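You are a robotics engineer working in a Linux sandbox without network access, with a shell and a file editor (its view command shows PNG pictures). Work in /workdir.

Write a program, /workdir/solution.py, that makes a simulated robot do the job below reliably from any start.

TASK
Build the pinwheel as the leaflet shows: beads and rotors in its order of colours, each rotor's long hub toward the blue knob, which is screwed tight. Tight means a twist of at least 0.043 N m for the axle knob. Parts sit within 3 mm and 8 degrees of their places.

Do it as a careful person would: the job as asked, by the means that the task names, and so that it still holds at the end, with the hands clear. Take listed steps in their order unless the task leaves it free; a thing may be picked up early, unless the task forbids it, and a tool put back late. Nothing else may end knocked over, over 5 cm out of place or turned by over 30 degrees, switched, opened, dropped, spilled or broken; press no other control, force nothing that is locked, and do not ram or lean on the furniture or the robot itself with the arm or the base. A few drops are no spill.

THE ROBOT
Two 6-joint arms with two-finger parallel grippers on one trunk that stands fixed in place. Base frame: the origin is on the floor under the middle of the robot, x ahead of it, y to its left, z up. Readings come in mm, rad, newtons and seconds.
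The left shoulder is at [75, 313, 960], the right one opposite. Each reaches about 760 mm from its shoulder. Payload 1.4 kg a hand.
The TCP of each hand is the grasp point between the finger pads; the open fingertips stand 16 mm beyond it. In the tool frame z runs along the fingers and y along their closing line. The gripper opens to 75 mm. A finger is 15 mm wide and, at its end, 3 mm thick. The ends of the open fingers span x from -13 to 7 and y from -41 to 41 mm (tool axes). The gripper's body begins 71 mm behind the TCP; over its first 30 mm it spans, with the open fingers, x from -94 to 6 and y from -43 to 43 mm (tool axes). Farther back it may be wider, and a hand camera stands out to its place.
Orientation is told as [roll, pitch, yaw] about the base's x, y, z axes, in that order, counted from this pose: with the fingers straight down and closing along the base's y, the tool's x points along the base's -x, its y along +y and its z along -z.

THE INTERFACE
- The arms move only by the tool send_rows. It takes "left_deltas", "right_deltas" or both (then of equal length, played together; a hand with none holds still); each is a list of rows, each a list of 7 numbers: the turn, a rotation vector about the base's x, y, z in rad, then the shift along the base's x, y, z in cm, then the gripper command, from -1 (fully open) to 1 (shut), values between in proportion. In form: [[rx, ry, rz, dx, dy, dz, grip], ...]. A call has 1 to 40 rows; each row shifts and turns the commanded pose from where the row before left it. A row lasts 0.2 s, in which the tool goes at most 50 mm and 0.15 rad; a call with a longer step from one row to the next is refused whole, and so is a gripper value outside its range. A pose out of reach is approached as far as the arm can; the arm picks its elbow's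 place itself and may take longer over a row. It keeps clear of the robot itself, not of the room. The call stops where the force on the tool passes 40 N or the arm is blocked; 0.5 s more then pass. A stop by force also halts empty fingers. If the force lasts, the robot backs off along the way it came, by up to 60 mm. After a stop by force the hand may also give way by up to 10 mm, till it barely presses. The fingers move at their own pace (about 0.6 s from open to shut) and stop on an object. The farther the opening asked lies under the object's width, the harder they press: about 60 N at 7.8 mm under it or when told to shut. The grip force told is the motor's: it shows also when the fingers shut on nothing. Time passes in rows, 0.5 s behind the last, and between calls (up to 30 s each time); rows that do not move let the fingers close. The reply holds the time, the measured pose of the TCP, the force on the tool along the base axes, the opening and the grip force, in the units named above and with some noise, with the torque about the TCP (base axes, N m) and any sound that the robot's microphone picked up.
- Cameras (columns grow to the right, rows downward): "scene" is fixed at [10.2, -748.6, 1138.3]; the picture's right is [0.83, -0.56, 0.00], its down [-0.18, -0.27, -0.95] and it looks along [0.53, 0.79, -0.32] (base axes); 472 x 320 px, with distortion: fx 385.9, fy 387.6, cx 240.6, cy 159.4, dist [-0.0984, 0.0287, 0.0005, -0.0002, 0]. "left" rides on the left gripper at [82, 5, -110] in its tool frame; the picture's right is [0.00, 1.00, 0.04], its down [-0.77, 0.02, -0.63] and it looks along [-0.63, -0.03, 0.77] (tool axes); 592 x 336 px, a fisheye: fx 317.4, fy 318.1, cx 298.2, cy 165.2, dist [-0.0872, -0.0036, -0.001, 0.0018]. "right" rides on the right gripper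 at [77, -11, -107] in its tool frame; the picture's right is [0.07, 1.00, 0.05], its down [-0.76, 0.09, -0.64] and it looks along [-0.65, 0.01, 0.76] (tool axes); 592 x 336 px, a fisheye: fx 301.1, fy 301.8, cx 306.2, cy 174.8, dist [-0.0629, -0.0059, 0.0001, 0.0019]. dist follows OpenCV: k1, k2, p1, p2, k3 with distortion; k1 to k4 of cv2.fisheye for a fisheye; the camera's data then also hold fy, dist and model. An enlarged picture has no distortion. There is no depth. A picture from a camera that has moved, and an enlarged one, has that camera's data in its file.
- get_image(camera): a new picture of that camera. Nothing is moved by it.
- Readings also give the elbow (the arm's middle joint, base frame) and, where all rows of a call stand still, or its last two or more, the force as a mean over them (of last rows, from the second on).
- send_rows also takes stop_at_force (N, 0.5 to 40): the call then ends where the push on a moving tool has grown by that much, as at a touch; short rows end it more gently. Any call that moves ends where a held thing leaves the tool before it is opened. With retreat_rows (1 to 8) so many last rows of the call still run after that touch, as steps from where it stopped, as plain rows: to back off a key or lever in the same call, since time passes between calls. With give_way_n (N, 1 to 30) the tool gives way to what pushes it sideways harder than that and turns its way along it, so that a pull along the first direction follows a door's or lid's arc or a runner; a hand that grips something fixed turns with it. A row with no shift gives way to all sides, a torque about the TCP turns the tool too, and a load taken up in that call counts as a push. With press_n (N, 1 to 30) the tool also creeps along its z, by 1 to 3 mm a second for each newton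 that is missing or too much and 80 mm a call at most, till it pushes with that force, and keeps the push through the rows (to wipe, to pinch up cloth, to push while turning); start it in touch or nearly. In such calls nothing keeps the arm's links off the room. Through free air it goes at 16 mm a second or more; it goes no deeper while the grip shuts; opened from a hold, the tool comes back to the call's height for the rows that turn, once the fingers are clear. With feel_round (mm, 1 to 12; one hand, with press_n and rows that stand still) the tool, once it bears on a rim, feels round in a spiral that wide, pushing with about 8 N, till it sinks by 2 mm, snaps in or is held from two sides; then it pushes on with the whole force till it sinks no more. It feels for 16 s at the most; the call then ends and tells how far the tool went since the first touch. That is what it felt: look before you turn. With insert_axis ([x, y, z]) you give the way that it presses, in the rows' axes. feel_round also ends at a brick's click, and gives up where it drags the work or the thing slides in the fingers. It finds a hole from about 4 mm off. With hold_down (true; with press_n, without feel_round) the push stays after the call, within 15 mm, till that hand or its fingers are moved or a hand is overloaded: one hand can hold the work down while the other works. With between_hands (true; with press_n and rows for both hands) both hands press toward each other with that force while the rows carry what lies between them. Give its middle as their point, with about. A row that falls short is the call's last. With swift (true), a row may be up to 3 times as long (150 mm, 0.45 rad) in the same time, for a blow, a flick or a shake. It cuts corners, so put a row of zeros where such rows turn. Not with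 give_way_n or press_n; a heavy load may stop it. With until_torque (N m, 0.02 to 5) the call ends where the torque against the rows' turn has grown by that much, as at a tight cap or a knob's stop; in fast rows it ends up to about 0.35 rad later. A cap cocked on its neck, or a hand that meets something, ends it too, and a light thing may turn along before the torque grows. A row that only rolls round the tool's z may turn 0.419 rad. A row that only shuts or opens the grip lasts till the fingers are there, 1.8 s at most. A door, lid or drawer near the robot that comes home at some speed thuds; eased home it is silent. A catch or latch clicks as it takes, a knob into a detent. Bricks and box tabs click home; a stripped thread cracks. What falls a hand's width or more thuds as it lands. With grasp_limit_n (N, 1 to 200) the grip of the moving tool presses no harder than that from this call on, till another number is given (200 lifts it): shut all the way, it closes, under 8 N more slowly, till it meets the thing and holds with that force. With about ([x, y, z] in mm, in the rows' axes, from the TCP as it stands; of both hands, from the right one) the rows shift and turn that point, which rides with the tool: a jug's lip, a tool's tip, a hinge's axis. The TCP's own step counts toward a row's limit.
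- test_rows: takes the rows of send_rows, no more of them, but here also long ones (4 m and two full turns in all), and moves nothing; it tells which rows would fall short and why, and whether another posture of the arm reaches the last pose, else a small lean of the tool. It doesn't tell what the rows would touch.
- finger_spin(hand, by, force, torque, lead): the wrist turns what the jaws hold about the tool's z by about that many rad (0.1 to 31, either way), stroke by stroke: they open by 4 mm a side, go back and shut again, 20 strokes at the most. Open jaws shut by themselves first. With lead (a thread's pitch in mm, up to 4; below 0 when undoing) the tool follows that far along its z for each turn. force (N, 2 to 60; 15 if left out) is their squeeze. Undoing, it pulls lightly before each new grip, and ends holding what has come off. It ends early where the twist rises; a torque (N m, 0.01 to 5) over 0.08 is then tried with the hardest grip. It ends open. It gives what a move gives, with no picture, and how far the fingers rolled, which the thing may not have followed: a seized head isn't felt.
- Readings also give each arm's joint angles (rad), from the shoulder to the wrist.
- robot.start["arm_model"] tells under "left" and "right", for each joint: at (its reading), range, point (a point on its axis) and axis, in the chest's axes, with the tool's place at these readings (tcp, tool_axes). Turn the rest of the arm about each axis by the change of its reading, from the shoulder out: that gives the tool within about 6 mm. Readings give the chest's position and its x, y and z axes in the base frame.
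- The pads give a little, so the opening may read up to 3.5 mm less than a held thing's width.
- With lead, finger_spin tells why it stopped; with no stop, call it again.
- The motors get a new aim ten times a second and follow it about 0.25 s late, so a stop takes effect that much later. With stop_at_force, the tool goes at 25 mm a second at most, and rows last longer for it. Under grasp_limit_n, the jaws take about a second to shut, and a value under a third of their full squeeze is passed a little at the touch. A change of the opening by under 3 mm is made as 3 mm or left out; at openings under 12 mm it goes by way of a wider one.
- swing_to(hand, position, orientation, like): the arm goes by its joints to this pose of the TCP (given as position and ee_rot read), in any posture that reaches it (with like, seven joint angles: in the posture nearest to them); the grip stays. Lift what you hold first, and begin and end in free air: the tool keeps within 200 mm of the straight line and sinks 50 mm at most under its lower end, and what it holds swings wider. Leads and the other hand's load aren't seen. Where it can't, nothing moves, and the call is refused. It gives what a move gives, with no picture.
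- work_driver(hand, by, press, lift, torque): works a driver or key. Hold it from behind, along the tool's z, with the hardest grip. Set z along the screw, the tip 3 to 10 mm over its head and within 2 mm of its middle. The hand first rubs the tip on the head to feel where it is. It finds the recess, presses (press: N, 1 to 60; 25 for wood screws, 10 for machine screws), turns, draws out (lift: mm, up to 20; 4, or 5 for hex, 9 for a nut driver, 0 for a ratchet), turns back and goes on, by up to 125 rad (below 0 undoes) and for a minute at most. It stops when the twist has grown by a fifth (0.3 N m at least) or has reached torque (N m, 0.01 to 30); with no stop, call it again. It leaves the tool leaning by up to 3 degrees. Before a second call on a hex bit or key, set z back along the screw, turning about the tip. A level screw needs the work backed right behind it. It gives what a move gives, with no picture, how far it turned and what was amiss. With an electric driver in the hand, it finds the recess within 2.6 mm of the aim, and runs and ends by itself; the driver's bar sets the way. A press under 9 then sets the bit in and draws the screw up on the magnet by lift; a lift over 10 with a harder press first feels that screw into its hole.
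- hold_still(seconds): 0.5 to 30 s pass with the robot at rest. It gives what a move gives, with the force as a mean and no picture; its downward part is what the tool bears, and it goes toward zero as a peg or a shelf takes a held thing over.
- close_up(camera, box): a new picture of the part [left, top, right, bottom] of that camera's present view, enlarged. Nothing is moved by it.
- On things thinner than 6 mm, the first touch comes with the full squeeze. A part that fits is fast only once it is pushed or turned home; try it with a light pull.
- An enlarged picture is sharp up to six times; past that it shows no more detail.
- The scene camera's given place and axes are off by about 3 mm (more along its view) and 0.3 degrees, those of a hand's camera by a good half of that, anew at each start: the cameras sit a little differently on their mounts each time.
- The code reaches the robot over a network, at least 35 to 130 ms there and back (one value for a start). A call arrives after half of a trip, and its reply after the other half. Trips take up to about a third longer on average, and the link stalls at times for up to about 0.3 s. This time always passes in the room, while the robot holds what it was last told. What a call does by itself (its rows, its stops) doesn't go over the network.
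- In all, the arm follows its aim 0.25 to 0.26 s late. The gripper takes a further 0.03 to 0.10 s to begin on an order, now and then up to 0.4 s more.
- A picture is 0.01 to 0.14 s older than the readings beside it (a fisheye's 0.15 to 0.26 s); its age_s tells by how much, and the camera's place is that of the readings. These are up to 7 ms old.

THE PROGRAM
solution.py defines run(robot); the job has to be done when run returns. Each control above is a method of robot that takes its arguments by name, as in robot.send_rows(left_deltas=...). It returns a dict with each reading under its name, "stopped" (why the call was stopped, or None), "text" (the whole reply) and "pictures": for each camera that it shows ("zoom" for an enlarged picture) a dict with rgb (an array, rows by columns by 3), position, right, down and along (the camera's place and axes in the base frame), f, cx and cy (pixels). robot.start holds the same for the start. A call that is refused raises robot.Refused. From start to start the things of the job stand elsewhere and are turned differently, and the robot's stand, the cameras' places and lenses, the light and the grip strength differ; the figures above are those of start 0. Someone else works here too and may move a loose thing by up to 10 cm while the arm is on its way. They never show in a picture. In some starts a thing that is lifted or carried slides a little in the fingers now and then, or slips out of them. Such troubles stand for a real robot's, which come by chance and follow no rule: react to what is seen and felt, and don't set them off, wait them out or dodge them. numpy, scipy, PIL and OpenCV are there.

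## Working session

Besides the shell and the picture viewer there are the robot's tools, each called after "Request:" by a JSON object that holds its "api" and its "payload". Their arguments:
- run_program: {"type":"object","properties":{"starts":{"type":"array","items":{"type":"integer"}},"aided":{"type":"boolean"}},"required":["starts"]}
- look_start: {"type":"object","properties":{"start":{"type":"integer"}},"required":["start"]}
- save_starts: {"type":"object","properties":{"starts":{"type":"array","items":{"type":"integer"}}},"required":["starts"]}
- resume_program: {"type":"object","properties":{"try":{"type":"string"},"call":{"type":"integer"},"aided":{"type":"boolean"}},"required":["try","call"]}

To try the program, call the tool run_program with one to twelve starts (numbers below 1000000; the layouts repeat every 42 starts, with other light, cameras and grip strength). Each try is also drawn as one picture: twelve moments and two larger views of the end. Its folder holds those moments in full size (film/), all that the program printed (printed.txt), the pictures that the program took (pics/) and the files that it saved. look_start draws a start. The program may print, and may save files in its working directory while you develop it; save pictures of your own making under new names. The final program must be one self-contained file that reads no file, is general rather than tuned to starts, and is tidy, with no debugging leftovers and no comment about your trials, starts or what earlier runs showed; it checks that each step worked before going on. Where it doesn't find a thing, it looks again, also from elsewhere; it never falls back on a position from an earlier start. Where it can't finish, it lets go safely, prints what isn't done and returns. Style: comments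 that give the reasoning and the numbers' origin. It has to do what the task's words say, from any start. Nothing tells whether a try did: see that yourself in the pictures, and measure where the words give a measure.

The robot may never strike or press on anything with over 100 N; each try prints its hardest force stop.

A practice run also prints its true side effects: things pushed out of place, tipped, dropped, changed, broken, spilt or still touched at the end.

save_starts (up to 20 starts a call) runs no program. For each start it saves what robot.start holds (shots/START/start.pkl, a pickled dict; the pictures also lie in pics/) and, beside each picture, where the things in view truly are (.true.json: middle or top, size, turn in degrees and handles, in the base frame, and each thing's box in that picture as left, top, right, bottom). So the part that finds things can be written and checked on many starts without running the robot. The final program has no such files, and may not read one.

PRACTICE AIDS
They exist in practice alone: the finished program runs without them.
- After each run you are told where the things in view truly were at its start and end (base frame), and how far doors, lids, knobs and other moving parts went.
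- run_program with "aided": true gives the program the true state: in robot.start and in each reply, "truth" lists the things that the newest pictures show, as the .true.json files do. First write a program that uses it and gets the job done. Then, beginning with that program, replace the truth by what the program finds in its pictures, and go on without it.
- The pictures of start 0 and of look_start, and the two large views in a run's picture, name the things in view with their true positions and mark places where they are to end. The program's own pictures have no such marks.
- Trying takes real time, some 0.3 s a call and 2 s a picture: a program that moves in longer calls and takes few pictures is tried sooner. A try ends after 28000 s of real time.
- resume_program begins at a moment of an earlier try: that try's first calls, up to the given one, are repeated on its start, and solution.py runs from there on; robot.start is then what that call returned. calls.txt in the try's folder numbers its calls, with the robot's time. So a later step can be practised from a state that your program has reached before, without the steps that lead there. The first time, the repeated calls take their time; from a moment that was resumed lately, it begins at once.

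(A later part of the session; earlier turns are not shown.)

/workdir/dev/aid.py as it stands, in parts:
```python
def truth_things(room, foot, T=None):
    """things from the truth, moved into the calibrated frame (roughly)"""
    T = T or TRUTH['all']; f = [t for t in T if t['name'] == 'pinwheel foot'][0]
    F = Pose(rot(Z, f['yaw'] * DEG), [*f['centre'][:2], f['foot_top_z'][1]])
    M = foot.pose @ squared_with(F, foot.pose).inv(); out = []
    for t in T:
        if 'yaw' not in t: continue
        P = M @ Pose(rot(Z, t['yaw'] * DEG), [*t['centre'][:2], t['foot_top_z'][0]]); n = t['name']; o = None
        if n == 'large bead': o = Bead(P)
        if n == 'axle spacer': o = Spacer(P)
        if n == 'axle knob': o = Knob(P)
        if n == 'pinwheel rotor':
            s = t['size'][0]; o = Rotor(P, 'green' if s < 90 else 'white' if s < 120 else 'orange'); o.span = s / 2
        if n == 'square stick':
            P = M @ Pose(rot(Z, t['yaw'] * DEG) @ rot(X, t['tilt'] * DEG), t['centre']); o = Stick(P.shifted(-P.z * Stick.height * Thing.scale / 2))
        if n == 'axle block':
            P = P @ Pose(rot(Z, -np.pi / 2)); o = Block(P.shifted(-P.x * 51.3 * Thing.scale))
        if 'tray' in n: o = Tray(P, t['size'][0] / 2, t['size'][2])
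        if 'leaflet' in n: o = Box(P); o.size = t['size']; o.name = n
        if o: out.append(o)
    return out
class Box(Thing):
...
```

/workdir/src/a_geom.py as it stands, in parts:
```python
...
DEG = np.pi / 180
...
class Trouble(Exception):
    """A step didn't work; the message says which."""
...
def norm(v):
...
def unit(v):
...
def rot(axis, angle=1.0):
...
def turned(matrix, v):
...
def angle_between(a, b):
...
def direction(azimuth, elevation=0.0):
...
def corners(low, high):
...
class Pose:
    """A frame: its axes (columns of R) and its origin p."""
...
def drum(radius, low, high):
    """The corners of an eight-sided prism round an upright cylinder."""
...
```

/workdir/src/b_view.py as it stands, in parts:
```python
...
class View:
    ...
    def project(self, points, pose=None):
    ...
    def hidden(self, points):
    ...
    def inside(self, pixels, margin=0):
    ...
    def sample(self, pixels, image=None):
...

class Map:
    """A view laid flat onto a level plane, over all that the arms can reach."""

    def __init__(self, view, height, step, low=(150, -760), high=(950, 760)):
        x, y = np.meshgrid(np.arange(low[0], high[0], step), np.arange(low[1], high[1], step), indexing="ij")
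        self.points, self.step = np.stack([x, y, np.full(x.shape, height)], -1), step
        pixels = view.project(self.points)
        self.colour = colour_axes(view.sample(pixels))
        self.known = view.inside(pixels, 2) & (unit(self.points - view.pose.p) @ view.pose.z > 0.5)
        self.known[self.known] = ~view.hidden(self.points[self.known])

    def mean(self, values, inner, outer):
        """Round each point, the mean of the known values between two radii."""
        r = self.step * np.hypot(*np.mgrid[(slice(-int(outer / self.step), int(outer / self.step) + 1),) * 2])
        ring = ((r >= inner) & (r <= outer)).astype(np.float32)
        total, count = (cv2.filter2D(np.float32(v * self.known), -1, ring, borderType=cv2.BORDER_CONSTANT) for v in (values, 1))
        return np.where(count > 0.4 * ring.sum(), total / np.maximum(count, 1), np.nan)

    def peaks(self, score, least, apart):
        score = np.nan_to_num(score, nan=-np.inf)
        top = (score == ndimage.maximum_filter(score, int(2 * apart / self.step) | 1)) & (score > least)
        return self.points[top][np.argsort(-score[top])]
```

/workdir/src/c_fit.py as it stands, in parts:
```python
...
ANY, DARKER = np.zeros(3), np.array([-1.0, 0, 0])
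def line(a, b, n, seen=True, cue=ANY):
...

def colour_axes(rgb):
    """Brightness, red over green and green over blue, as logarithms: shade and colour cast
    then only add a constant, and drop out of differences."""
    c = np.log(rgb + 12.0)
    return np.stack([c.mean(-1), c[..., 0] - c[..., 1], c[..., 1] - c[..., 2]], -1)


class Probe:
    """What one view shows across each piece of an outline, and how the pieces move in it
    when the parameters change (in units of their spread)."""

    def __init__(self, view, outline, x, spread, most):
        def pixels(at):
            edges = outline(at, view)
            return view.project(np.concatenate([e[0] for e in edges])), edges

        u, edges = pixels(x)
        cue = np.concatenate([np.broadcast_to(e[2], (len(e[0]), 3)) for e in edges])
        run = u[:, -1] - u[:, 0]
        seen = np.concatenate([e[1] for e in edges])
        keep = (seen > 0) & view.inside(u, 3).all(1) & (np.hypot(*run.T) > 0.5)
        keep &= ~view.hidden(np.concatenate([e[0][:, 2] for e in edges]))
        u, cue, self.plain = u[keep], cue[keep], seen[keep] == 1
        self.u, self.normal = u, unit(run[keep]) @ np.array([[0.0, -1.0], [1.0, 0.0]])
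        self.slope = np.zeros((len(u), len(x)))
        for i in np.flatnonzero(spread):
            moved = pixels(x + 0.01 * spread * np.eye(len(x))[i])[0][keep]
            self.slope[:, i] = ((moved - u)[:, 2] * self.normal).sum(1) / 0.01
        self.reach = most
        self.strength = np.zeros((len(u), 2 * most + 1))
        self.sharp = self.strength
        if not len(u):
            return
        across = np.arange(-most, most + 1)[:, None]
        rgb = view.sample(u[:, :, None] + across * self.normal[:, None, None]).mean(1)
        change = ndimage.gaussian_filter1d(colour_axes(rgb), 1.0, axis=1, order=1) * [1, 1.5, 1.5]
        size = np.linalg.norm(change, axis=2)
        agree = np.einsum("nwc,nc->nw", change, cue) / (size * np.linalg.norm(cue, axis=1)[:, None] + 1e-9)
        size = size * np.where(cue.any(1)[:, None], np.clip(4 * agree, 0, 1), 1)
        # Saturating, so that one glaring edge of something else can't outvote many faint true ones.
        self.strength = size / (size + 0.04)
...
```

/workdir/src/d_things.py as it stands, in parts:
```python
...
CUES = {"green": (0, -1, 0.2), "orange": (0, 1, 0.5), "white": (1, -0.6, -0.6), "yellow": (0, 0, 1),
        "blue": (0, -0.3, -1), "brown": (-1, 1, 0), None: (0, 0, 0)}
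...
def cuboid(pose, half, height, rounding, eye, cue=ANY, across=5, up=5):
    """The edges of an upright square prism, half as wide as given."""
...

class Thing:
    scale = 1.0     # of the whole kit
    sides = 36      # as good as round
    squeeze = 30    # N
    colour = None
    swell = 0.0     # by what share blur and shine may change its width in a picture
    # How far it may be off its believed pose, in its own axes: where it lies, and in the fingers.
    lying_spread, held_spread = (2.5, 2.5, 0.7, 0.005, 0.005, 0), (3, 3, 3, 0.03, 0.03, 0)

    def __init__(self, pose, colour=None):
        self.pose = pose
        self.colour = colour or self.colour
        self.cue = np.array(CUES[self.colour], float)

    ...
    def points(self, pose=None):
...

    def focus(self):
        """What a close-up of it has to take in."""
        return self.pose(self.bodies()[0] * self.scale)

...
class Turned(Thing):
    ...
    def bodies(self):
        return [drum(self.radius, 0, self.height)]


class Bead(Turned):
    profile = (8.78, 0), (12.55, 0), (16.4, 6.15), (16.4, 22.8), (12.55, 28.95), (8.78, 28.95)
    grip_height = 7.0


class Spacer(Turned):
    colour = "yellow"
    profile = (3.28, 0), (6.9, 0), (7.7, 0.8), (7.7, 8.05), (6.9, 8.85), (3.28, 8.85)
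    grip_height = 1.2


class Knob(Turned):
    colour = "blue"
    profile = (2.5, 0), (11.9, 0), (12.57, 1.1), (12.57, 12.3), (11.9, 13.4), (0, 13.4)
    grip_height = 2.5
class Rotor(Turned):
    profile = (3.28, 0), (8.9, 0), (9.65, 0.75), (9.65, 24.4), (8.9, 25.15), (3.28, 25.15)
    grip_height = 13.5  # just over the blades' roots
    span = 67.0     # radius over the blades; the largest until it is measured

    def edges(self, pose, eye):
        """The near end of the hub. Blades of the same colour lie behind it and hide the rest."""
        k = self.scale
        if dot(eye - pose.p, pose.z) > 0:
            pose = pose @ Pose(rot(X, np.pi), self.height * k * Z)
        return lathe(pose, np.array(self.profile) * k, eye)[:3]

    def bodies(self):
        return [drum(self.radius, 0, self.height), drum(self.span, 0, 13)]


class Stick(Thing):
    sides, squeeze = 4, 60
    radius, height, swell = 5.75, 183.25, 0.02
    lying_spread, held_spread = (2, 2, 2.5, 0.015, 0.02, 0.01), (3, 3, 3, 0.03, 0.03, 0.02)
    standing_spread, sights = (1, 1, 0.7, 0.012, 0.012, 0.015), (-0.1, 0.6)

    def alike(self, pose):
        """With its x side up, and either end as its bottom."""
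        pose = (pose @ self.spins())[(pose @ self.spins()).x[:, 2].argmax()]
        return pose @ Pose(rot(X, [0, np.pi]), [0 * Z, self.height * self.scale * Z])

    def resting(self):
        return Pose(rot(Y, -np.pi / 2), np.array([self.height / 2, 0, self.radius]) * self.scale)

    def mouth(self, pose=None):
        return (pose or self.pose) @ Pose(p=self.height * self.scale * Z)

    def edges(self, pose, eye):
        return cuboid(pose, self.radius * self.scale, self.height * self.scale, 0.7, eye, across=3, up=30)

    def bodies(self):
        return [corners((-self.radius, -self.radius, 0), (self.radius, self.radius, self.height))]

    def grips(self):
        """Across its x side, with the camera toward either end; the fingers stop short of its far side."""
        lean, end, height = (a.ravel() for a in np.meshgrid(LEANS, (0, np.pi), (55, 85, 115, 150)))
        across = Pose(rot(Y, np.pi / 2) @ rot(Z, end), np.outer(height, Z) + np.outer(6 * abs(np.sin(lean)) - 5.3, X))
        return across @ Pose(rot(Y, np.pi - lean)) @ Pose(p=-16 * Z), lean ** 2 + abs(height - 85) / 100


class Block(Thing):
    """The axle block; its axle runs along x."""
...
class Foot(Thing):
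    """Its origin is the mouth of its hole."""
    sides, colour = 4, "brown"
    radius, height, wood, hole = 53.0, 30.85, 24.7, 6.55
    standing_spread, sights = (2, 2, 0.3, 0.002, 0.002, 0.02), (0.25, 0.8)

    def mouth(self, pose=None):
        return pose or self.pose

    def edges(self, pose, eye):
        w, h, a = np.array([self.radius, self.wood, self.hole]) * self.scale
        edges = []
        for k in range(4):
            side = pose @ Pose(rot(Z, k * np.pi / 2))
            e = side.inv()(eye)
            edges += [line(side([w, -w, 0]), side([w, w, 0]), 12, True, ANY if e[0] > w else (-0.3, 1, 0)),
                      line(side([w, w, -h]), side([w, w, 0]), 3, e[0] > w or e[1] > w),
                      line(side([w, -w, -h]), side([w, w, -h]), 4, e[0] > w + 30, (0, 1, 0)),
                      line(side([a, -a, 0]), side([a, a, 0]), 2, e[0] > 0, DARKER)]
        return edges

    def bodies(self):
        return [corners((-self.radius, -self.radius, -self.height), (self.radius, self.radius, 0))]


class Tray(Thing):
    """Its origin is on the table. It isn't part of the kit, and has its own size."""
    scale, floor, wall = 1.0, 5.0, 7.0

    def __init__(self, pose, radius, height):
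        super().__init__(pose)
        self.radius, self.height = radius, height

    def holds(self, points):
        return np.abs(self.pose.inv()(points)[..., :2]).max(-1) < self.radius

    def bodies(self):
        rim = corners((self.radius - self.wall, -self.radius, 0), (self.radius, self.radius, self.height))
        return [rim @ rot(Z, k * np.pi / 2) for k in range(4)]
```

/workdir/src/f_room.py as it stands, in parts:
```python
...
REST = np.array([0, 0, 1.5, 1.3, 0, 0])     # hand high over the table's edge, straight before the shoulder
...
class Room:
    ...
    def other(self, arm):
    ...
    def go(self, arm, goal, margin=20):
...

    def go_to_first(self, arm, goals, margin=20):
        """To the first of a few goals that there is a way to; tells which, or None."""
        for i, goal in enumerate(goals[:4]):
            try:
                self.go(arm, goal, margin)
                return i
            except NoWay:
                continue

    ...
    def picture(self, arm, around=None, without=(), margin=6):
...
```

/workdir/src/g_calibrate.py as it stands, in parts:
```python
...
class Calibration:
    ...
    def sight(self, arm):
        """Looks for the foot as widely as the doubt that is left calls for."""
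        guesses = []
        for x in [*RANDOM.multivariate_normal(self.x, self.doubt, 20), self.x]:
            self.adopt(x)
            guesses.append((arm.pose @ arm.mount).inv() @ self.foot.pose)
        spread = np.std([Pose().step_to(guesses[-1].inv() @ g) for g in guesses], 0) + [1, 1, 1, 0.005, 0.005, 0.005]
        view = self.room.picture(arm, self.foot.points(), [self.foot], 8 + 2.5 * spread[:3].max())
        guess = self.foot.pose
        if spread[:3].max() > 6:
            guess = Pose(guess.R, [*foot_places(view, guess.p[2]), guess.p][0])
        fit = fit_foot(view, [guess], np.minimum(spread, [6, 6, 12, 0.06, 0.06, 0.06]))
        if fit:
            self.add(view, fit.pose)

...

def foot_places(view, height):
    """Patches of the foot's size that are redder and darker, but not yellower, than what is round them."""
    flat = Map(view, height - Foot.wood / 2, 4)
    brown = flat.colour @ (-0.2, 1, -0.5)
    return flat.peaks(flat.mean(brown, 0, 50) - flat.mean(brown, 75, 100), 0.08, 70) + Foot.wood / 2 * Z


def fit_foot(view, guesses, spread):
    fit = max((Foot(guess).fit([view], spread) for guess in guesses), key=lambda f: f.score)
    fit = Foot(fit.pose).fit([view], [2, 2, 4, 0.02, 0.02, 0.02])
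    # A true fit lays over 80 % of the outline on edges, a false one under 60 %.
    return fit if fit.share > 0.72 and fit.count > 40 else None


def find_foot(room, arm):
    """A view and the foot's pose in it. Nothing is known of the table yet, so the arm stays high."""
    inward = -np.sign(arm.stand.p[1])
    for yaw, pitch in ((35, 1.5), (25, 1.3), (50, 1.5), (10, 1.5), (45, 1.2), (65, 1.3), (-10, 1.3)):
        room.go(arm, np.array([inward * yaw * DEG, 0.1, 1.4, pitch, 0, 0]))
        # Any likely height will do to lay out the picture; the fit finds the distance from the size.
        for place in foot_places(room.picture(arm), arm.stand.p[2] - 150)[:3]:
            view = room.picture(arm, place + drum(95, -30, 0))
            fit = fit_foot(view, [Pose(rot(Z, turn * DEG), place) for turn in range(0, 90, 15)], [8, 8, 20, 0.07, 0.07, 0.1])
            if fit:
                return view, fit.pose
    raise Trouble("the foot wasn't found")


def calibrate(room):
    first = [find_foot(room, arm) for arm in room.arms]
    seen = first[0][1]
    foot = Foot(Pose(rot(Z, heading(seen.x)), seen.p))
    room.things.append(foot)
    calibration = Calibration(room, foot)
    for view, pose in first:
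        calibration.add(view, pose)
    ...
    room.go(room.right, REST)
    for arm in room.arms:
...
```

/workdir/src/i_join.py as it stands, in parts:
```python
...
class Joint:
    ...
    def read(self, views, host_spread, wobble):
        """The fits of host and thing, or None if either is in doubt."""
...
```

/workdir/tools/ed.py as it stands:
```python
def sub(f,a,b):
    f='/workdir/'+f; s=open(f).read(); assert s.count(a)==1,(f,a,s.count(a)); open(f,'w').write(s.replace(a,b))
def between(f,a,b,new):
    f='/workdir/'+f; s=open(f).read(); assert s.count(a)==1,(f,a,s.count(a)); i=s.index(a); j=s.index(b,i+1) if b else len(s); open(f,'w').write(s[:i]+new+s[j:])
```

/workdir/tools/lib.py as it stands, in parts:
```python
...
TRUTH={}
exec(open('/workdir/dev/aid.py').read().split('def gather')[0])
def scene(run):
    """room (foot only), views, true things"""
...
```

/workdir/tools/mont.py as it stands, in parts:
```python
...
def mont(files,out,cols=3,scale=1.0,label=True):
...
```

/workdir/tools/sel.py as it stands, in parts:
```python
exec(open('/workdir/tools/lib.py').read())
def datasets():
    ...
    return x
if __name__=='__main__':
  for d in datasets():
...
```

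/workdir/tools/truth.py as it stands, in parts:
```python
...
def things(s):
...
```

View /tmp/a.png

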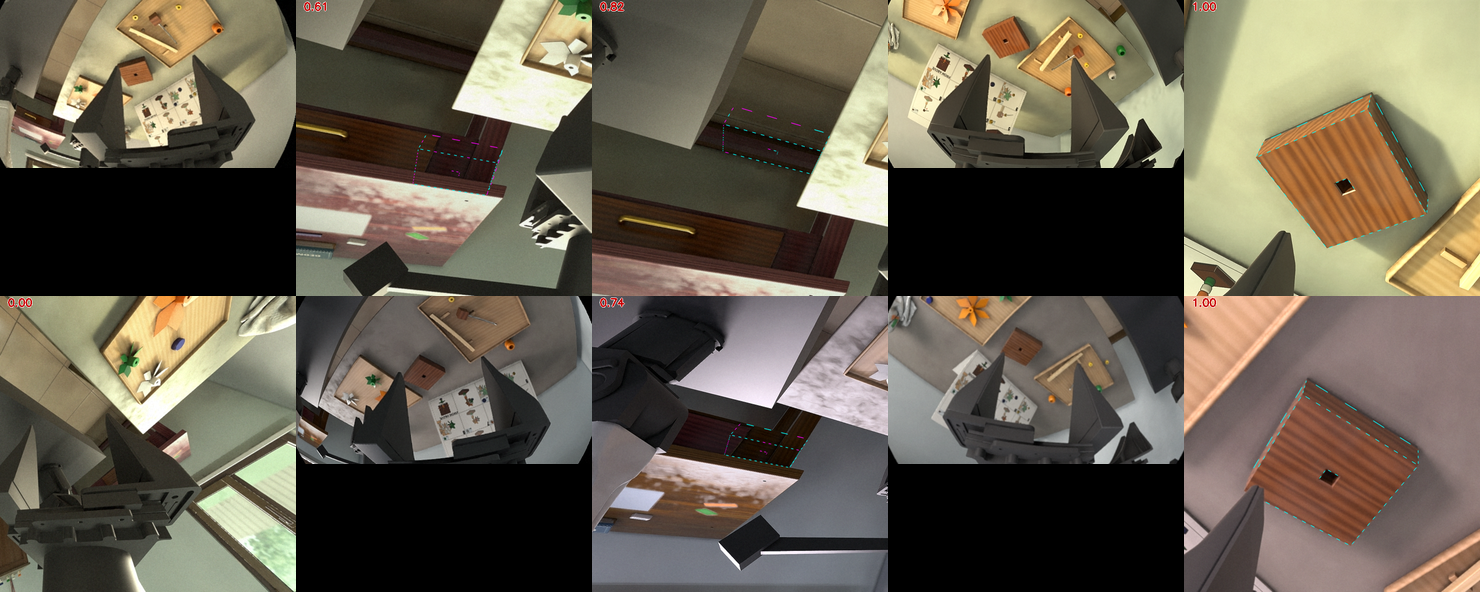

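```bash
cd /workdir && python - <<'E'
exec(open('/workdir/tools/ed.py').read())
between('src/b_view.py','class Map:','    def mean(','''class Map:
    """Views laid flat onto a level plane and blended, the steepest counting most."""

    def __init__(self, views, low, high, height, step):
        x, y = np.meshgrid(np.arange(low[0], high[0], step), np.arange(low[1], high[1], step), indexing="ij")
        self.points, self.step = np.stack([x, y, np.full(x.shape, height)], -1), step
        self.colour, total = np.zeros(self.points.shape), np.zeros(x.shape)
        for view in views:
            pixels, sight = view.project(self.points), unit(self.points - view.pose.p)
            known = view.inside(pixels, 2) & (sight @ view.pose.z > 0.55) & (sight[..., 2] < -0.4)
            known[known] = ~view.hidden(self.points[known])
            change = colour_axes(view.sample(pixels)) - self.colour
            if (known & (total > 0)).any():     # each picture has its own exposure
                change[..., 0] -= np.median(change[known & (total > 0), 0])
            weight = np.minimum(ndimage.distance_transform_edt(known) * step / 30, 1) ** 2 * sight[..., 2] ** 10
            total += weight
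            self.colour += change * (weight / (total + 1e-12))[..., None]
        self.known = total > 0

''')
between('src/g_calibrate.py','def foot_places(','def fit_foot(','''def foot_places(views, height):
    """Patches of the foot's size that are redder and darker, but not yellower, than what is round
    them, on that part of the table where both arms can work."""
    flat = Map(views, (200, -400), (800, 400), height - Foot.wood / 2, 4)
    brown = flat.colour @ (-0.2, 1, -0.5)
    return flat.peaks(flat.mean(brown, 0, 50) - flat.mean(brown, 75, 100), 0.08, 70) + Foot.wood / 2 * Z


''')
sub('src/g_calibrate.py',"[*foot_places(view, guess.p[2])","[*foot_places([view], guess.p[2])")
between('src/g_calibrate.py','def find_foot(','    foot = Foot(Pose(rot(Z, heading','''def foot_sights(room, arm):
    """Views, each with what may be the foot's pose. Nothing is known of the table yet, so the arm stays high."""
    inward = -np.sign(arm.stand.p[1])
    for yaw, pitch in ((35, 1.5), (25, 1.3), (50, 1.5), (10, 1.5), (45, 1.2), (65, 1.3), (-10, 1.3)):
        room.go(room.other(arm), REST)
        room.go(arm, np.array([inward * yaw * DEG, 0.1, 1.4, pitch, 0, 0]))
        # Any likely height will do to lay out the picture; the fit finds the distance from the size.
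        for place in foot_places([room.picture(arm)], arm.stand.p[2] - 150)[:3]:
            view = room.picture(arm, place + drum(95, -30, 0))
            fit = fit_foot(view, [Pose(rot(Z, turn * DEG), place) for turn in range(0, 90, 15)], [8, 8, 20, 0.07, 0.07, 0.1])
            if fit and angle_between(fit.pose.z, Z) < 10 * DEG:
                yield view, fit.pose


def find_foot(room):
    """A sight by each camera. Uncalibrated, they agree within 45 mm if both are of the foot."""
    for left in foot_sights(room, room.left):
        for right in foot_sights(room, room.right):
            if norm(left[1].p - right[1].p) < 80:
                return left, right
    raise Trouble("the foot wasn't found")


def calibrate(room):
    room.rest()
    first = find_foot(room)
    seen = first[0][1]
''')
sub('src/f_room.py',"    def go_to_first(",'''    def rest(self):
        """The arm that is nearer to its rest goes first, and so makes way for the other."""
        for arm in sorted(self.arms, key=lambda arm: abs(arm.q[0])):
            self.go(arm, REST)

    def go_to_first(''')
exec(open('/workdir/tools/lib.py').read())
RUNS=['039_start0','039_start2','039_start7']+['040_start%d'%s for s in(3,6,9,10,16,17,19)]
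open('tools/lib.py','a').write('RUNS=%r\n'%RUNS+'''def rgb_of(flat):
    c=flat.colour; g=c[...,0]-(c[...,1]-c[...,2])/3; im=np.exp(np.stack([g+c[...,1],g,g-c[...,2]],-1))-12
    return np.ascontiguousarray(np.clip(im,0,255).astype(np.uint8)[::-1,::-1])
''')
exec(open('/workdir/tools/lib.py').read())
ims=[]
for r in RUNS:
    room,V,T=scene(r); x,y,_=room.things[0].pose.p
    for side,s in(('left',1),('right',-1)):
        t=time.time();f=Map([v for v in V if v.tag=='survey' and v.side==side],(max(x - 300, 180), y + min(0, s * 620)), (x + 260, y + max(0, s * 620)),room.table+15,2); ims.append(rgb_of(f))
print(time.time()-t)
mont(ims,'/tmp/a.png',6,.85)
E
```

```text
0.6085119247436523
```

View /tmp/a.png

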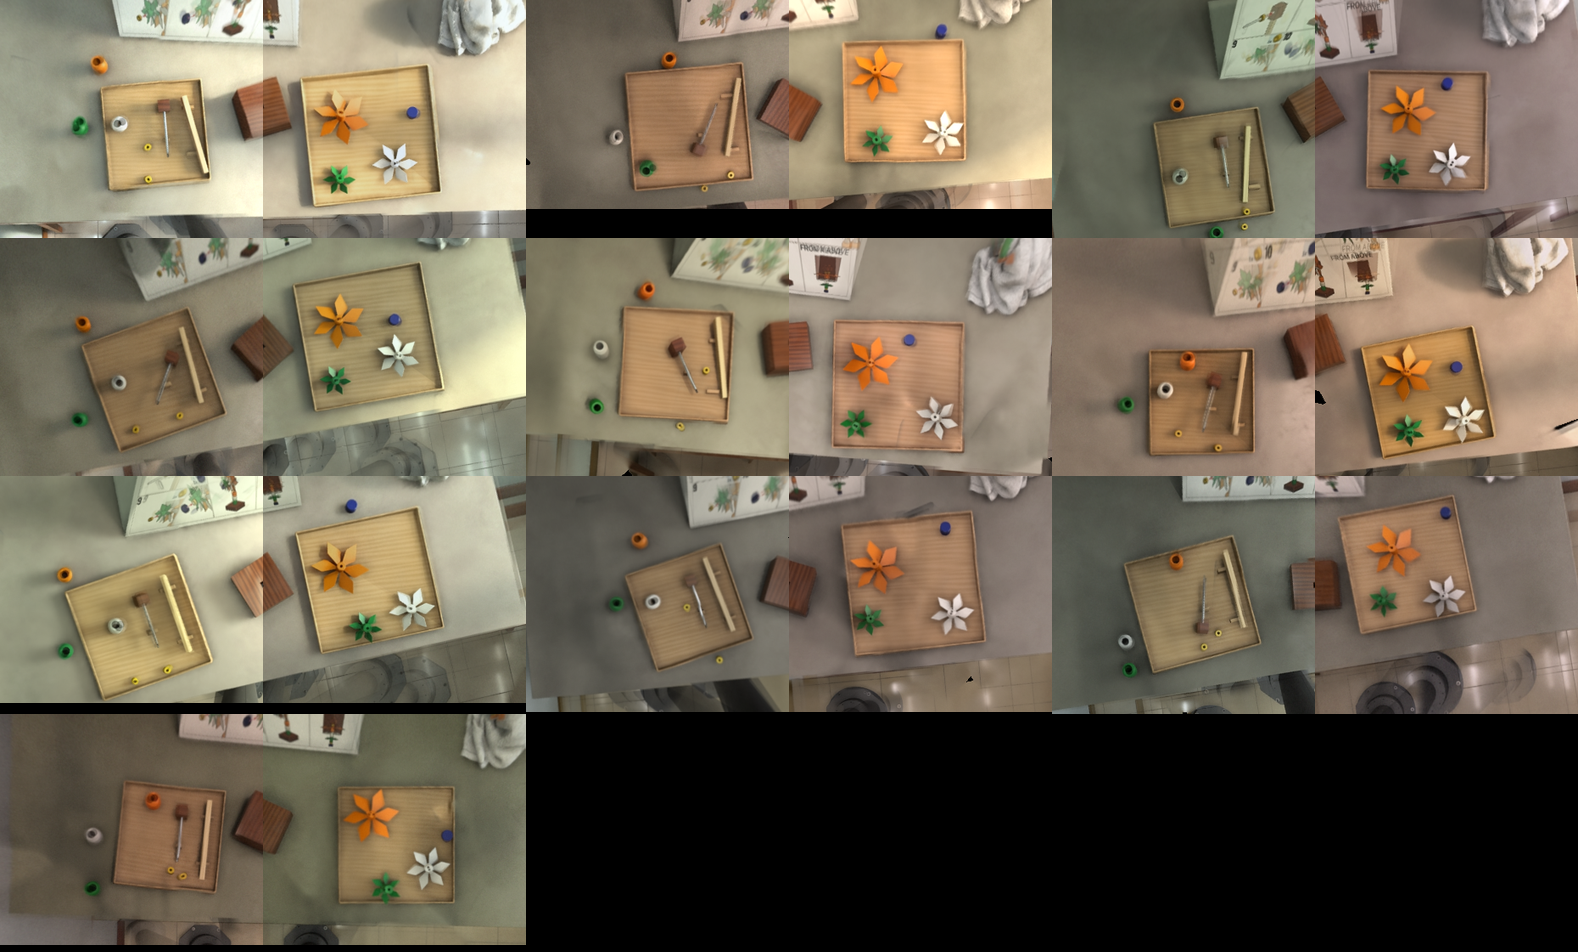

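```bash
cd /workdir && cat > /tmp/m1.py <<'E'
exec(open('/workdir/tools/lib.py').read())
def match(flat,cue,inner,outer,turns,level=.1):
    pad=int(np.abs(outer).max()*1.5/flat.step)+2
    value=np.pad(np.where(flat.known,flat.colour@unit(np.array(cue,float)),np.nan).astype(np.float32),pad,constant_values=np.nan)
    win=np.lib.stride_tricks.sliding_window_view(value,flat.known.shape)
    S=[]
    for t in turns:
        i,o=(np.rint(p@rot(Z,t).T/flat.step).astype(int).T+pad for p in(inner,outer))
        c=np.nan_to_num(win[i[0],i[1]]-win[o[0],o[1]]); S.append((c/(np.abs(c)+level)).mean(0))
    S=np.array(S); s=S.max(0); top=(s==ndimage.maximum_filter(s,int(40/flat.step)|1))&(s>.1)
    o=np.argsort(-s[top])[:6]
    return [(a,Pose(rot(Z,turns[k]),p)) for a,k,p in zip(s[top][o],S.argmax(0)[top][o],flat.points[top][o])]
ring=direction(np.arange(24)*15*DEG)
def box(x0,x1,y,d,nx,ny):
    xs=np.linspace(x0+d,x1-d,nx); ys=np.linspace(-y+d,y-d,ny)
    e=[(x,s*y,0,0,s,0) for x in xs for s in(1,-1)]+[(x,v,0,s,0,0) for v in ys for x,s in((x0,-1),(x1,1))]; e=np.array(e)
    return e[:,:3]-d*e[:,3:],e[:,:3]+d*e[:,3:]
if __name__=='__main__':
  for r in RUNS:
    room,V,T=scene(r); x,y,_=room.things[0].pose.p; out=r[4:]
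    def M(side,h,step=2):
        s=1 if side=='left' else -1
        return Map([v for v in V if v.tag=='survey' and v.side==side],(170, y + min(0, s * 620)), (x + 290, y + max(0, s * 620)),room.table+h,step)
    def rep(name,c,true,tol=8):
        global out
        out+=' | '+name+' '+' '.join('%d%s'%(a*100,'*' if min(norm((p.p-t)[:2]) for t in true)<tol else '') for a,p in c[:3])
    P=lambda k:[t.pose.p for t in T if isinstance(t,k)]
    f=M('left',24)
    for c in('green','orange','white'): rep(c[0],match(f,CUES[c],12*ring,22*ring,[0],.2),P(Bead))
    st=[t for t in T if isinstance(t,Stick)][0]; t0=time.time()
    rep('st',match(f,(1,-1,0),*box(-91.6*Thing.scale,91.6*Thing.scale,5.75,3.5,16,4),np.arange(60)*3*DEG),[st.points().mean(0)])
    rep('bl',match(f,(-1,1,-.5),8*ring,22*ring,[0]),P(Block))
    rep('y',match(M('left',11),(0,-.7,1),5*ring,12*ring,[0],.2),P(Spacer))
    f=M('right',15)
    rep('k',match(f,CUES['blue'],8*ring,18*ring,[0],.2),P(Knob))
    for c in('green','orange','white'):
        b=max((match(f,CUES[c],np.vstack([.3*s*ring,.55*s*ring]),np.vstack([1.05*s*ring]*2),[0],.2)[0]+(s,) for s in range(30,80,5)),key=lambda a:a[0]); rep('R%s%d'%(c[0],b[2]),[b[:2]],P(Rotor))
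    print(out)
E
python /tmp/m1.py
```

```text
start0 | g 80* 48 40 | o 75* 39 39 | w 73* 48 45 | st 84* 48 39 | bl 87 86 83 | y 75* 74* 63 | k 83* 58 57 | Rg35 71* | Ro50 67 | Rw30 57
start2 | g 82* 44 44 | o 81* 33 31 | w 74* 47 41 | st 83* 44 43 | bl 84 72 71 | y 64 60* 60* | k 78 55 54 | Rg35 70* | Ro75 67 | Rw40 55
start7 | g 80* 41* 32 | o 79* 34 34 | w 70* 49 48 | st 79* 49 46 | bl 80 75 74 | y 71* 70* 66 | k 83* 54 48 | Rg35 73* | Ro65 68* | Rw30 59
start3 | g 81* 51 47 | o 82* 51 33 | w 75* 43 39 | st 83* 46 39 | bl 87 85 81 | y 75* 74* 73 | k 80* 50 49 | Rg35 70* | Ro65 68* | Rw55 55
start6 | g 80* 37 26 | o 79 39 33 | w 66* 54 38 | st 83* 62 42 | bl 81 81 80 | y 73* 64* 58 | k 79* 47 45 | Rg35 75* | Ro65 68* | Rw30 56
start9 | g 79* 45 40* | o 69* 45 44 | w 76* 39 39 | st 84* 43 43 | bl 87 79 76 | y 62* 62* 55 | k 83* 59 58 | Rg35 75* | Ro60 68 | Rw50 60*
start10 | g 82* 41 38 | o 80* 40 34 | w 70* 47 43 | st 78* 63 43 | bl 84 84 82 | y 78* 76* 65 | k 79* 55 53 | Rg35 75* | Ro55 68 | Rw30 55
start16 | g 77* 43 41 | o 75* 29 28 | w 76* 43 39 | st 82* 41 36 | bl 81 74 74 | y 69* 64* 56 | k 81* 45 44 | Rg35 72* | Ro65 65 | Rw40 56
start17 | g 81* 46 35 | o 76* 37 34 | w 75* 59 46 | st 83* 36 36 | bl 87 85 82 | y 65* 65 65 | k 80* 47 46 | Rg35 72* | Ro65 64* | Rw30 65
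start19 | g 80* 46 25 | o 75* 42 34 | w 72* 42 40 | st 83* 44 37 | bl 88 79 77* | y 75* 71* 60 | k 81* 53 52 | Rg35 75* | Ro65 71* | Rw45 58
```

```bash
cd /workdir && cat > /tmp/m2.py <<'E'
exec(open('/tmp/m1.py').read().split("if __name__")[0])
ims=[]
for r in RUNS:
    room,V,T=scene(r); x,y,_=room.things[0].pose.p
    W=lambda side:[v for v in V if v.tag=='survey' and v.side==side]
    b=[t for t in T if isinstance(t,Block)][0]; c=b.pose(np.array([51,0,0]))
    f=Map(W('left'),c-80,c+80,room.table+27,.8); im=rgb_of(f); u=((c+80-b.pose.p)/.8)[1::-1]; cv2.circle(im,u.astype(int),2,(0,255,255)); ims.append(im)
for k in range(3):
  for r in RUNS:
    room,V,T=scene(r)
    b=sorted([t for t in T if isinstance(t,Rotor)],key=lambda t:t.span)[k];c=b.pose.p
    f=Map(W('right'),c-80,c+80,room.table+12,.8); im=rgb_of(f); cv2.circle(im,(100,100),2,(0,255,255)); ims.append(im)
mont(ims,'/tmp/a.png',10,.78)
E
python /tmp/m2.py
```

```text
(no output)
```

View /tmp/a.png

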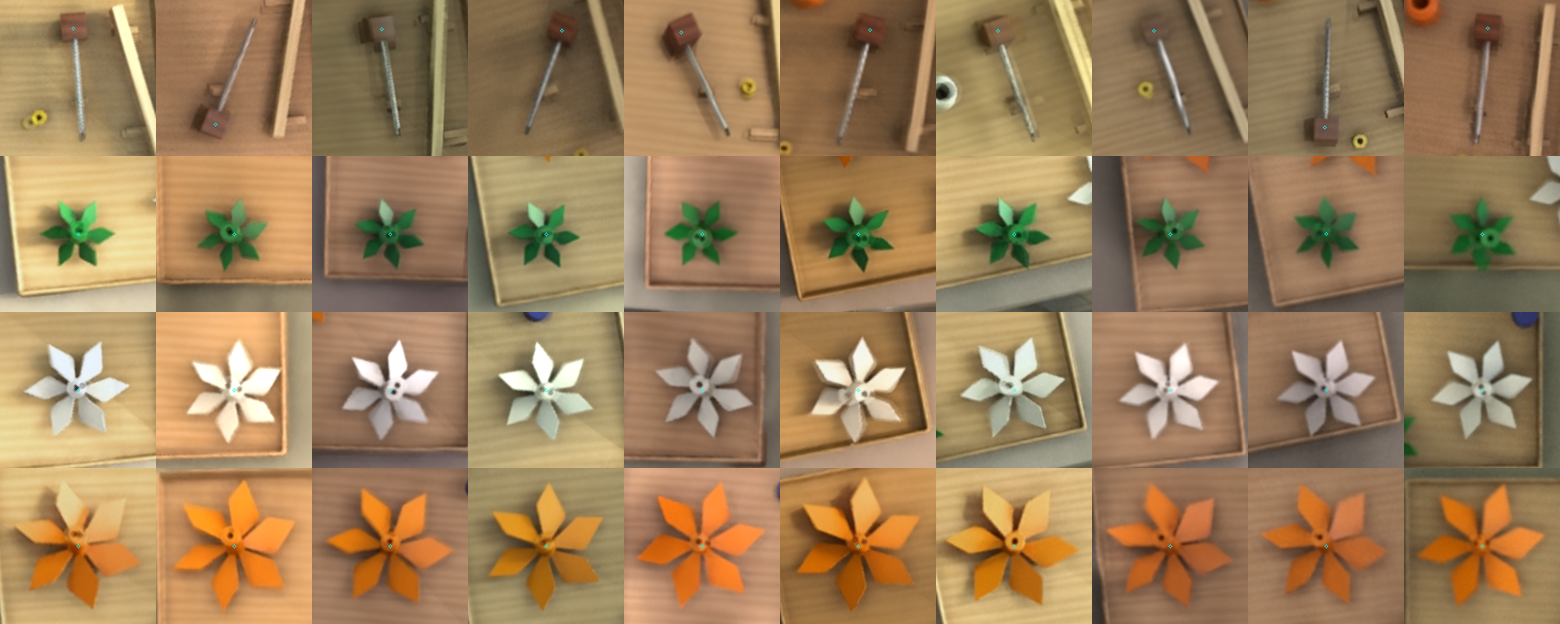

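```bash
cd /workdir && python - <<'E'
exec(open('/workdir/tools/ed.py').read())
# ---- map and matcher
between('src/b_view.py','class Map:',None,'''def colour_axes(rgb):
    """Brightness, red over green and green over blue, as logarithms: shade and colour cast
    then only add a constant, and drop out of differences."""
    c = np.log(rgb + 12.0)
    return np.stack([c.mean(-1), c[..., 0] - c[..., 1], c[..., 1] - c[..., 2]], -1)


class Map:
    """A part of the table, as some views show it."""

    def __init__(self, views, low, high, step):
        x, y = np.meshgrid(np.arange(low[0], high[0], step), np.arange(low[1], high[1], step), indexing="ij")
        self.views, self.grid, self.step, self.levels = views, np.stack([x, y, 0 * x], -1), step, {}

    def level(self, height):
        """The views laid flat onto that level and blended, the steepest counting most; NaN where none shows it."""
        if height not in self.levels:
            points = self.grid + height * Z
            colour, total = np.zeros(points.shape), np.zeros(points.shape[:2])
            for view in self.views:
                pixels, sight = view.project(points), unit(points - view.pose.p)
                known = view.inside(pixels, 2) & (sight @ view.pose.z > 0.55) & (sight[..., 2] < -0.4)
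                known[known] = ~view.hidden(points[known])
                change = colour_axes(view.sample(pixels)) - colour
                if (known & (total > 0)).any():     # each picture has its own exposure and colour cast
                    change -= np.median(change[known & (total > 0)], 0)
                weight = np.minimum(ndimage.distance_transform_edt(known) * self.step / 30, 1) ** 2 * sight[..., 2] ** 10
                total += weight
                colour += change * (weight / (total + 1e-12))[..., None]
            self.levels[height] = np.where(total[..., None] > 0, colour, np.nan)
        return self.levels[height]

    def matches(self, marks, turns, floor):
        """Scores (1 at most) and poses on the floor at which the marks are seen, best first. A mark
        is (inner, outer, cue): pairs of points on one level whose colours differ as the cue says."""
        scores = np.zeros((len(turns), *self.grid.shape[:2]), np.float32)
        for inner, outer, cue in marks:
            pad = int(norm(np.vstack([inner, outer])).max() / self.step) + 1
            value = np.float32(self.level(3 * round((floor + inner[0, 2]) / 3)) @ unit(np.array(cue, float)))
            shifted = np.lib.stride_tricks.sliding_window_view(np.pad(value, pad, constant_values=np.nan), value.shape)
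            for score, turn in zip(scores, turns):
                i, o = (np.rint(turned(rot(Z, turn), p) / self.step).astype(int).T + pad for p in (inner, outer))
                change = np.nan_to_num(shifted[i[0], i[1]] - shifted[o[0], o[1]])
                score += (change / (np.abs(change) + 0.12)).sum(0) / sum(len(mark[0]) for mark in marks)
        best = scores.max(0)
        top = best == ndimage.maximum_filter(best, int(22 / self.step) | 1)
        found = zip(best[top], np.asarray(turns)[scores.argmax(0)[top]], self.grid[top] + floor * Z)
        return [(score, Pose(rot(Z, turn), place)) for score, turn, place in sorted(found, key=lambda f: -f[0])[:8]]
''')
between('src/c_fit.py','def colour_axes(','class Probe','')
# ---- things
f='src/d_things.py'
sub(f,'''class Thing:
''','''def ring(radius, height, n=24, turn=0.0):
    return direction(turn + np.arange(n) * 2 * np.pi / n) * radius + height * Z


def border(half_x, half_y, height, off, nx, ny):
    """Points just inside a rectangle's sides, and their partners just outside."""
    x, y = (np.linspace(off - half, half - off, n) for half, n in ((half_x, nx), (half_y, ny)))
    on = np.vstack([np.outer(x, X) + half_y * Y, np.outer(y, Y) + half_x * X])
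    out = np.repeat([Y, X], [nx, ny], 0) * off
    return [np.vstack([p, -p]) + height * Z for p in (on - out, on + out)]


class Thing:
''')
sub(f,'''    swell = 0.0     # by''','''    turns = (0.0,)  # those about the upright in which it is looked for
    swell = 0.0     # by''')
sub(f,'''        return [drum(self.radius, 0, self.height)]


class Bead''','''        return [drum(self.radius, 0, self.height)]

    def marks(self):
        return [(ring(0.7 * self.radius, 0.75 * self.height), ring(self.radius + 5, 0.75 * self.height), self.cue)]


class Bead''')
sub(f,'''    grip_height = 1.2
''','''    grip_height = 1.2

    def marks(self):
        """Yellower, but not redder as orange is."""
        return [(inner, outer, (0, -0.7, 1)) for inner, outer, _ in super().marks()]
''')
sub(f,'''    span = 67.0     # radius over the blades; the largest until it is measured
''','''    span, spans = 67.0, (38.0, 52.5, 67.0)      # radius over the blades; the largest until it is measured
    turns = np.arange(0, 60, 5) * DEG
    lying_spread = 2.5, 2.5, 1, 0.04, 0.04, 0   # a blade may lie on a rim
''')
sub(f,'''drum(self.span, 0, 13)]
''','''drum(self.span, 0, 13)]

    def marks(self):
        """Each of the six blades against the gaps on its sides and the ground beyond its tip."""
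        inner = [ring(r * self.span, 7, 6) for r in (0.45, 0.6, 0.85)]
        outer = [ring(r * self.span, 7, 6, turn * DEG) for r, turn in ((0.8, 30), (0.8, -30), (1.15, 0))]
        return [(np.vstack(inner), np.vstack(outer), self.cue)]
''')
sub(f,'''    standing_spread, sights = (1, 1, 0.7, 0.012, 0.012, 0.015), (-0.1, 0.6)
''','''    standing_spread, sights = (1, 1, 0.7, 0.012, 0.012, 0.015), (-0.1, 0.6)
    turns = np.arange(0, 180, 2.5) * DEG

    def marks(self):
        return [(*border(self.height * self.scale / 2, self.radius, 16, 3.5, 14, 4), (1, -1, 0))]
''')
sub(f,'''    def focus(self):
        return self.points()
''','''    turns = np.arange(0, 360, 3) * DEG

    def marks(self):
        """The cube's top may glare, but then the steel still stands out from the tray's wood."""
        axle = np.repeat(np.outer(np.linspace(20, 105, 10), X), 2, 0) + 20 * Z
        return [(*border(self.radius, self.radius, 26, 5, 4, 4), (-1, 2, 0)), (axle, axle + np.outer([7, -7] * 10, Y), (0, -0.5, -1))]

    def focus(self):
        return self.points()
''')
sub(f,'(0, 0)\n\n    turns = np.arange(0, 360','(0, 0)\n    turns = np.arange(0, 360')
sub(f,'''(0.25, 0.8)

''','''(0.25, 0.8)
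    turns = np.arange(0, 90, 10) * DEG

    def resting(self):
        return Pose(p=self.height * self.scale * Z)

    def marks(self):
        """Redder and darker, but not yellower, than what is round it."""
        return [(*border(self.radius, self.radius, 20, 20, 6, 6), (-0.2, 1, -0.5))]

''')
between(f,'class Tray(Thing):','    def holds(','''class Tray(Thing):
    """Its origin is on the table. It isn't part of the kit, and has its own size."""
    scale, floor, wall, swell = 1.0, 5.0, 7.0, 0.03
    lying_spread, turns = (4, 4, 2.5, 0, 0, 0.025), np.arange(0, 90, 3) * DEG

    def __init__(self, pose, radius, height=17.5):
        super().__init__(pose)
        self.radius, self.height = radius, height

    def marks(self):
        return [(*border(self.radius, self.radius, 15, 10, 10, 10), (0, 0.5, 1))]

    def edges(self, pose, eye):
        return cuboid(pose, self.radius, self.height, 0.5, eye, (0, 0.5, 1), across=20, up=1)

''')
open(f,'a').write('''

class Leaflet(Thing):
    """Its origin is on the table, under the middle of its lower edge. It leans back along x."""
    scale, colour = 1.0, "white"
    lying_spread, turns = (5, 5, 1.5, 0.003, 0.005, 0.04), np.arange(-40, 41, 2) * DEG
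    sheet = Pose(rot(Z, -np.pi / 2) @ rot(X, 60 * DEG), 5 * Z)  # x to the reader's right, y up the page
    columns, rows = (-201, -101, -0.5, 100, 201), (7, 94.5, 182, 270)   # the lines round its panels
    beads = (50, 211), (50, 227), (50, 243)     # in step 3, from the bottom up
    rotors = (-11, 174), (90, 174), (191, 174)  # the parts lists of steps 6, 7 and 8

    def on_sheet(self, places, pose=Pose()):
        return (pose @ self.sheet)(np.c_[places, np.zeros(len(places))])

    def marks(self):
        """Drawings of the foot and the knob, against the blank paper beside them."""
        spots = {21: ((40, 20), (64, 85)), 38: ((-60, -80), (-60, -90)), 70: ((138, 117), (164, 186)), 85: ((-11, -45), (-11, 12)),
                 107: ((-58, -80), (-38, -15), (43, 20), (63, 85))}
        return [(*(self.on_sheet([(x, y) for x in xs]) for xs in zip(*pairs)), DARKER) for y, pairs in spots.items()]

    def edges(self, pose, eye):
        ends = self.on_sheet([(-210.4, 0), (210.4, 0), (210.4, 300.4), (-210.4, 300.4)], pose)
        return [line(a, b, 30) for a, b in zip(ends, np.roll(ends, -1, 0))]

    def bodies(self):
        return [np.vstack([corners((0, -211, 0), (194, 211, 5)), corners((148, -211, 265), (155, 211, 266))])]
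''')
sub(f,"    columns, rows = (-201, -101, -0.5, 100, 201), (7, 94.5, 182, 270)   # the lines round its panels\n","")
between('src/g_calibrate.py','def foot_places(','def fit_foot(','''def foot_places(view, table):
    """Where the foot may be, on that part of the table where both arms can work."""
    foot = Foot(Pose())
    found = Map([view], (200, -400), (800, 400), 4).matches(foot.marks(), foot.turns, table)
    return [(pose @ foot.resting()).p for score, pose in found if score > 0.3]


''')
sub('src/g_calibrate.py',"foot_places([view], guess.p[2])","foot_places(view, self.room.table)")
sub('src/g_calibrate.py',"foot_places([room.picture(arm)], arm.stand.p[2] - 150)","foot_places(room.picture(arm), arm.stand.p[2] - 180)")
sub('dev/aid.py',"        if 'leaflet' in n: o = Box(P); o.size = t['size']; o.name = n\n","        if 'leaflet' in n: o = Leaflet(P @ Pose(rot(Z, np.pi / 2), (0, -96.5, 0)))\n")
E
cat > /tmp/m3.py <<'E'
exec(open('/workdir/tools/lib.py').read())
for r in RUNS[int(sys.argv[1])::2]:
    room,V,T=scene(r); x,y,_=room.things[0].pose.p; out=r[9:]; t0=time.time()
    W=lambda side:[v for v in V if v.tag=='survey' and v.side==side]
    M=lambda side,s,step:Map(W(side),(170, y + min(0, s * 620)), (x + 290, y + max(0, s * 620)),step)
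    def rep(name,c,k,n=2,tol=10):
        global out
        true=[(t.points().mean(0) if k is Stick else t.pose.p) for t in T if isinstance(t,k)]
        out+='|'+name+' '+' '.join('%d%s'%(a*100,'*' if min(norm((p.p-t)[:2]) for t in true)<tol else '') for a,p in c[:n])
    m=lambda f,t:f.matches(t.marks(),t.turns,room.table+3)
    L,R=M('left',1,2),M('right',-1,2)
    for t in [Bead(Pose(),c) for c in('green','white','orange')]+[Stick(Pose()),Block(Pose()),Spacer(Pose())]: rep(str(t)[0]+type(t).__name__[:2],m(L,t),type(t),2+isinstance(t,Spacer))
    rep('k',m(R,Knob(Pose())),Knob)
    for c in('green','white','orange'):
        t=Rotor(Pose(),c); a=[]
        for t.span in t.spans: a.append(m(R,t)[0])
        rep('R'+c[0],a,Rotor,3)
    for f in M('left',1,4),M('right',-1,4):
        b=max((m(f,Tray(Pose(),k))[0]+(k,) for k in range(120,170,8)),key=lambda a:a[0]); rep('T%d'%b[2],[b[:2]],Tray)
    rep('L',Map(W('left')+W('right'),(x+50,y-450),(x+400,y+450),3).matches(Leaflet(Pose()).marks(),Leaflet.turns,room.table),Leaflet,3,15)
    print(out,round(time.time()-t0))
E
python /tmp/m3.py 0 & python /tmp/m3.py 1; wait
```

```text
2|gBe 87* 56|wBe 83* 52|oBe 87* 42|wSt 80* 59|bBl 49* 47|ySp 71 70* 69*|k 84* 63|Rg 86* 60* 34*|Rw 75* 83* 51*|Ro 53* 79* 81*|T136 59*|T144 68*|L 88* 66 65 14
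3|gBe 87* 60|wBe 83* 51|oBe 88* 63|wSt 79* 58|bBl 69* 45|ySp 82* 81* 78|k 86* 57|Rg 86* 59* 34*|Rw 78* 80* 60|Ro 56* 82* 82*|T136 64*|T152 59*|L 88* 68 59 14
9|gBe 84* 54|wBe 83* 46|oBe 76* 55|wSt 81* 62|bBl 62* 46|ySp 72* 71* 64|k 89* 68|Rg 88* 59* 45*|Rw 74* 85* 57|Ro 58 72* 75*|T120 68*|T136 75*|L 88* 65 63 15
16|gBe 84* 54|wBe 84* 51|oBe 81* 38|wSt 78* 63|bBl 50* 42|ySp 78* 73* 62|k 87* 54|Rg 86* 53* 38|Rw 81* 82* 58*|Ro 56* 78* 80*|T120 66*|T160 65*|L 88* 70 58 15
19|gBe 86* 58|wBe 80* 53|oBe 81* 50|wSt 81* 67|bBl 67* 60|ySp 83* 81* 66|k 87* 59|Rg 89* 62* 35*|Rw 73* 83* 65*|Ro 59* 84* 85*|T120 58*|T136 58*|L 88* 73 60 16
0|gBe 85* 57|wBe 81* 58|oBe 81* 53|wSt 83* 66|bBl 69* 46|ySp 82* 82* 74|k 88* 66|Rg 88* 62* 34*|Rw 74* 78* 61*|Ro 60* 71* 67|T120 70*|T152 70*|L 88* 63 59 18
7|gBe 87* 52*|wBe 77* 57|oBe 86* 42|wSt 80* 60|bBl 46 46|ySp 79* 78* 72|k 88* 59|Rg 86* 56* 37*|Rw 81* 83* 60*|Ro 58* 83* 84*|T128 67*|T144 64*|L 88* 73 67 19
6|gBe 87* 45|wBe 76* 60|oBe 85* 47|wSt 78* 59|bBl 59* 47|ySp 80* 74* 62|k 85* 54|Rg 90* 61* 36*|Rw 78* 81* 57|Ro 57 84* 85*|T128 61*|T152 62*|L 88* 66 60 17
10|gBe 87* 50|wBe 77* 52|oBe 87* 48|wSt 77* 61|bBl 50* 43|ySp 84* 83* 68|k 86* 64|Rg 88* 59* 37*|Rw 74* 82* 61|Ro 59* 74 76|T136 69*|T152 69*|L 88* 67 65 14
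17|gBe 87* 57|wBe 82* 63|oBe 83* 45|wSt 77* 63|bBl 56* 45|ySp 74* 68* 68|k 86* 54|Rg 86* 59* 40|Rw 72* 81* 59|Ro 52 78* 80*|T136 69*|T136 61*|L 89* 64 64 13
```

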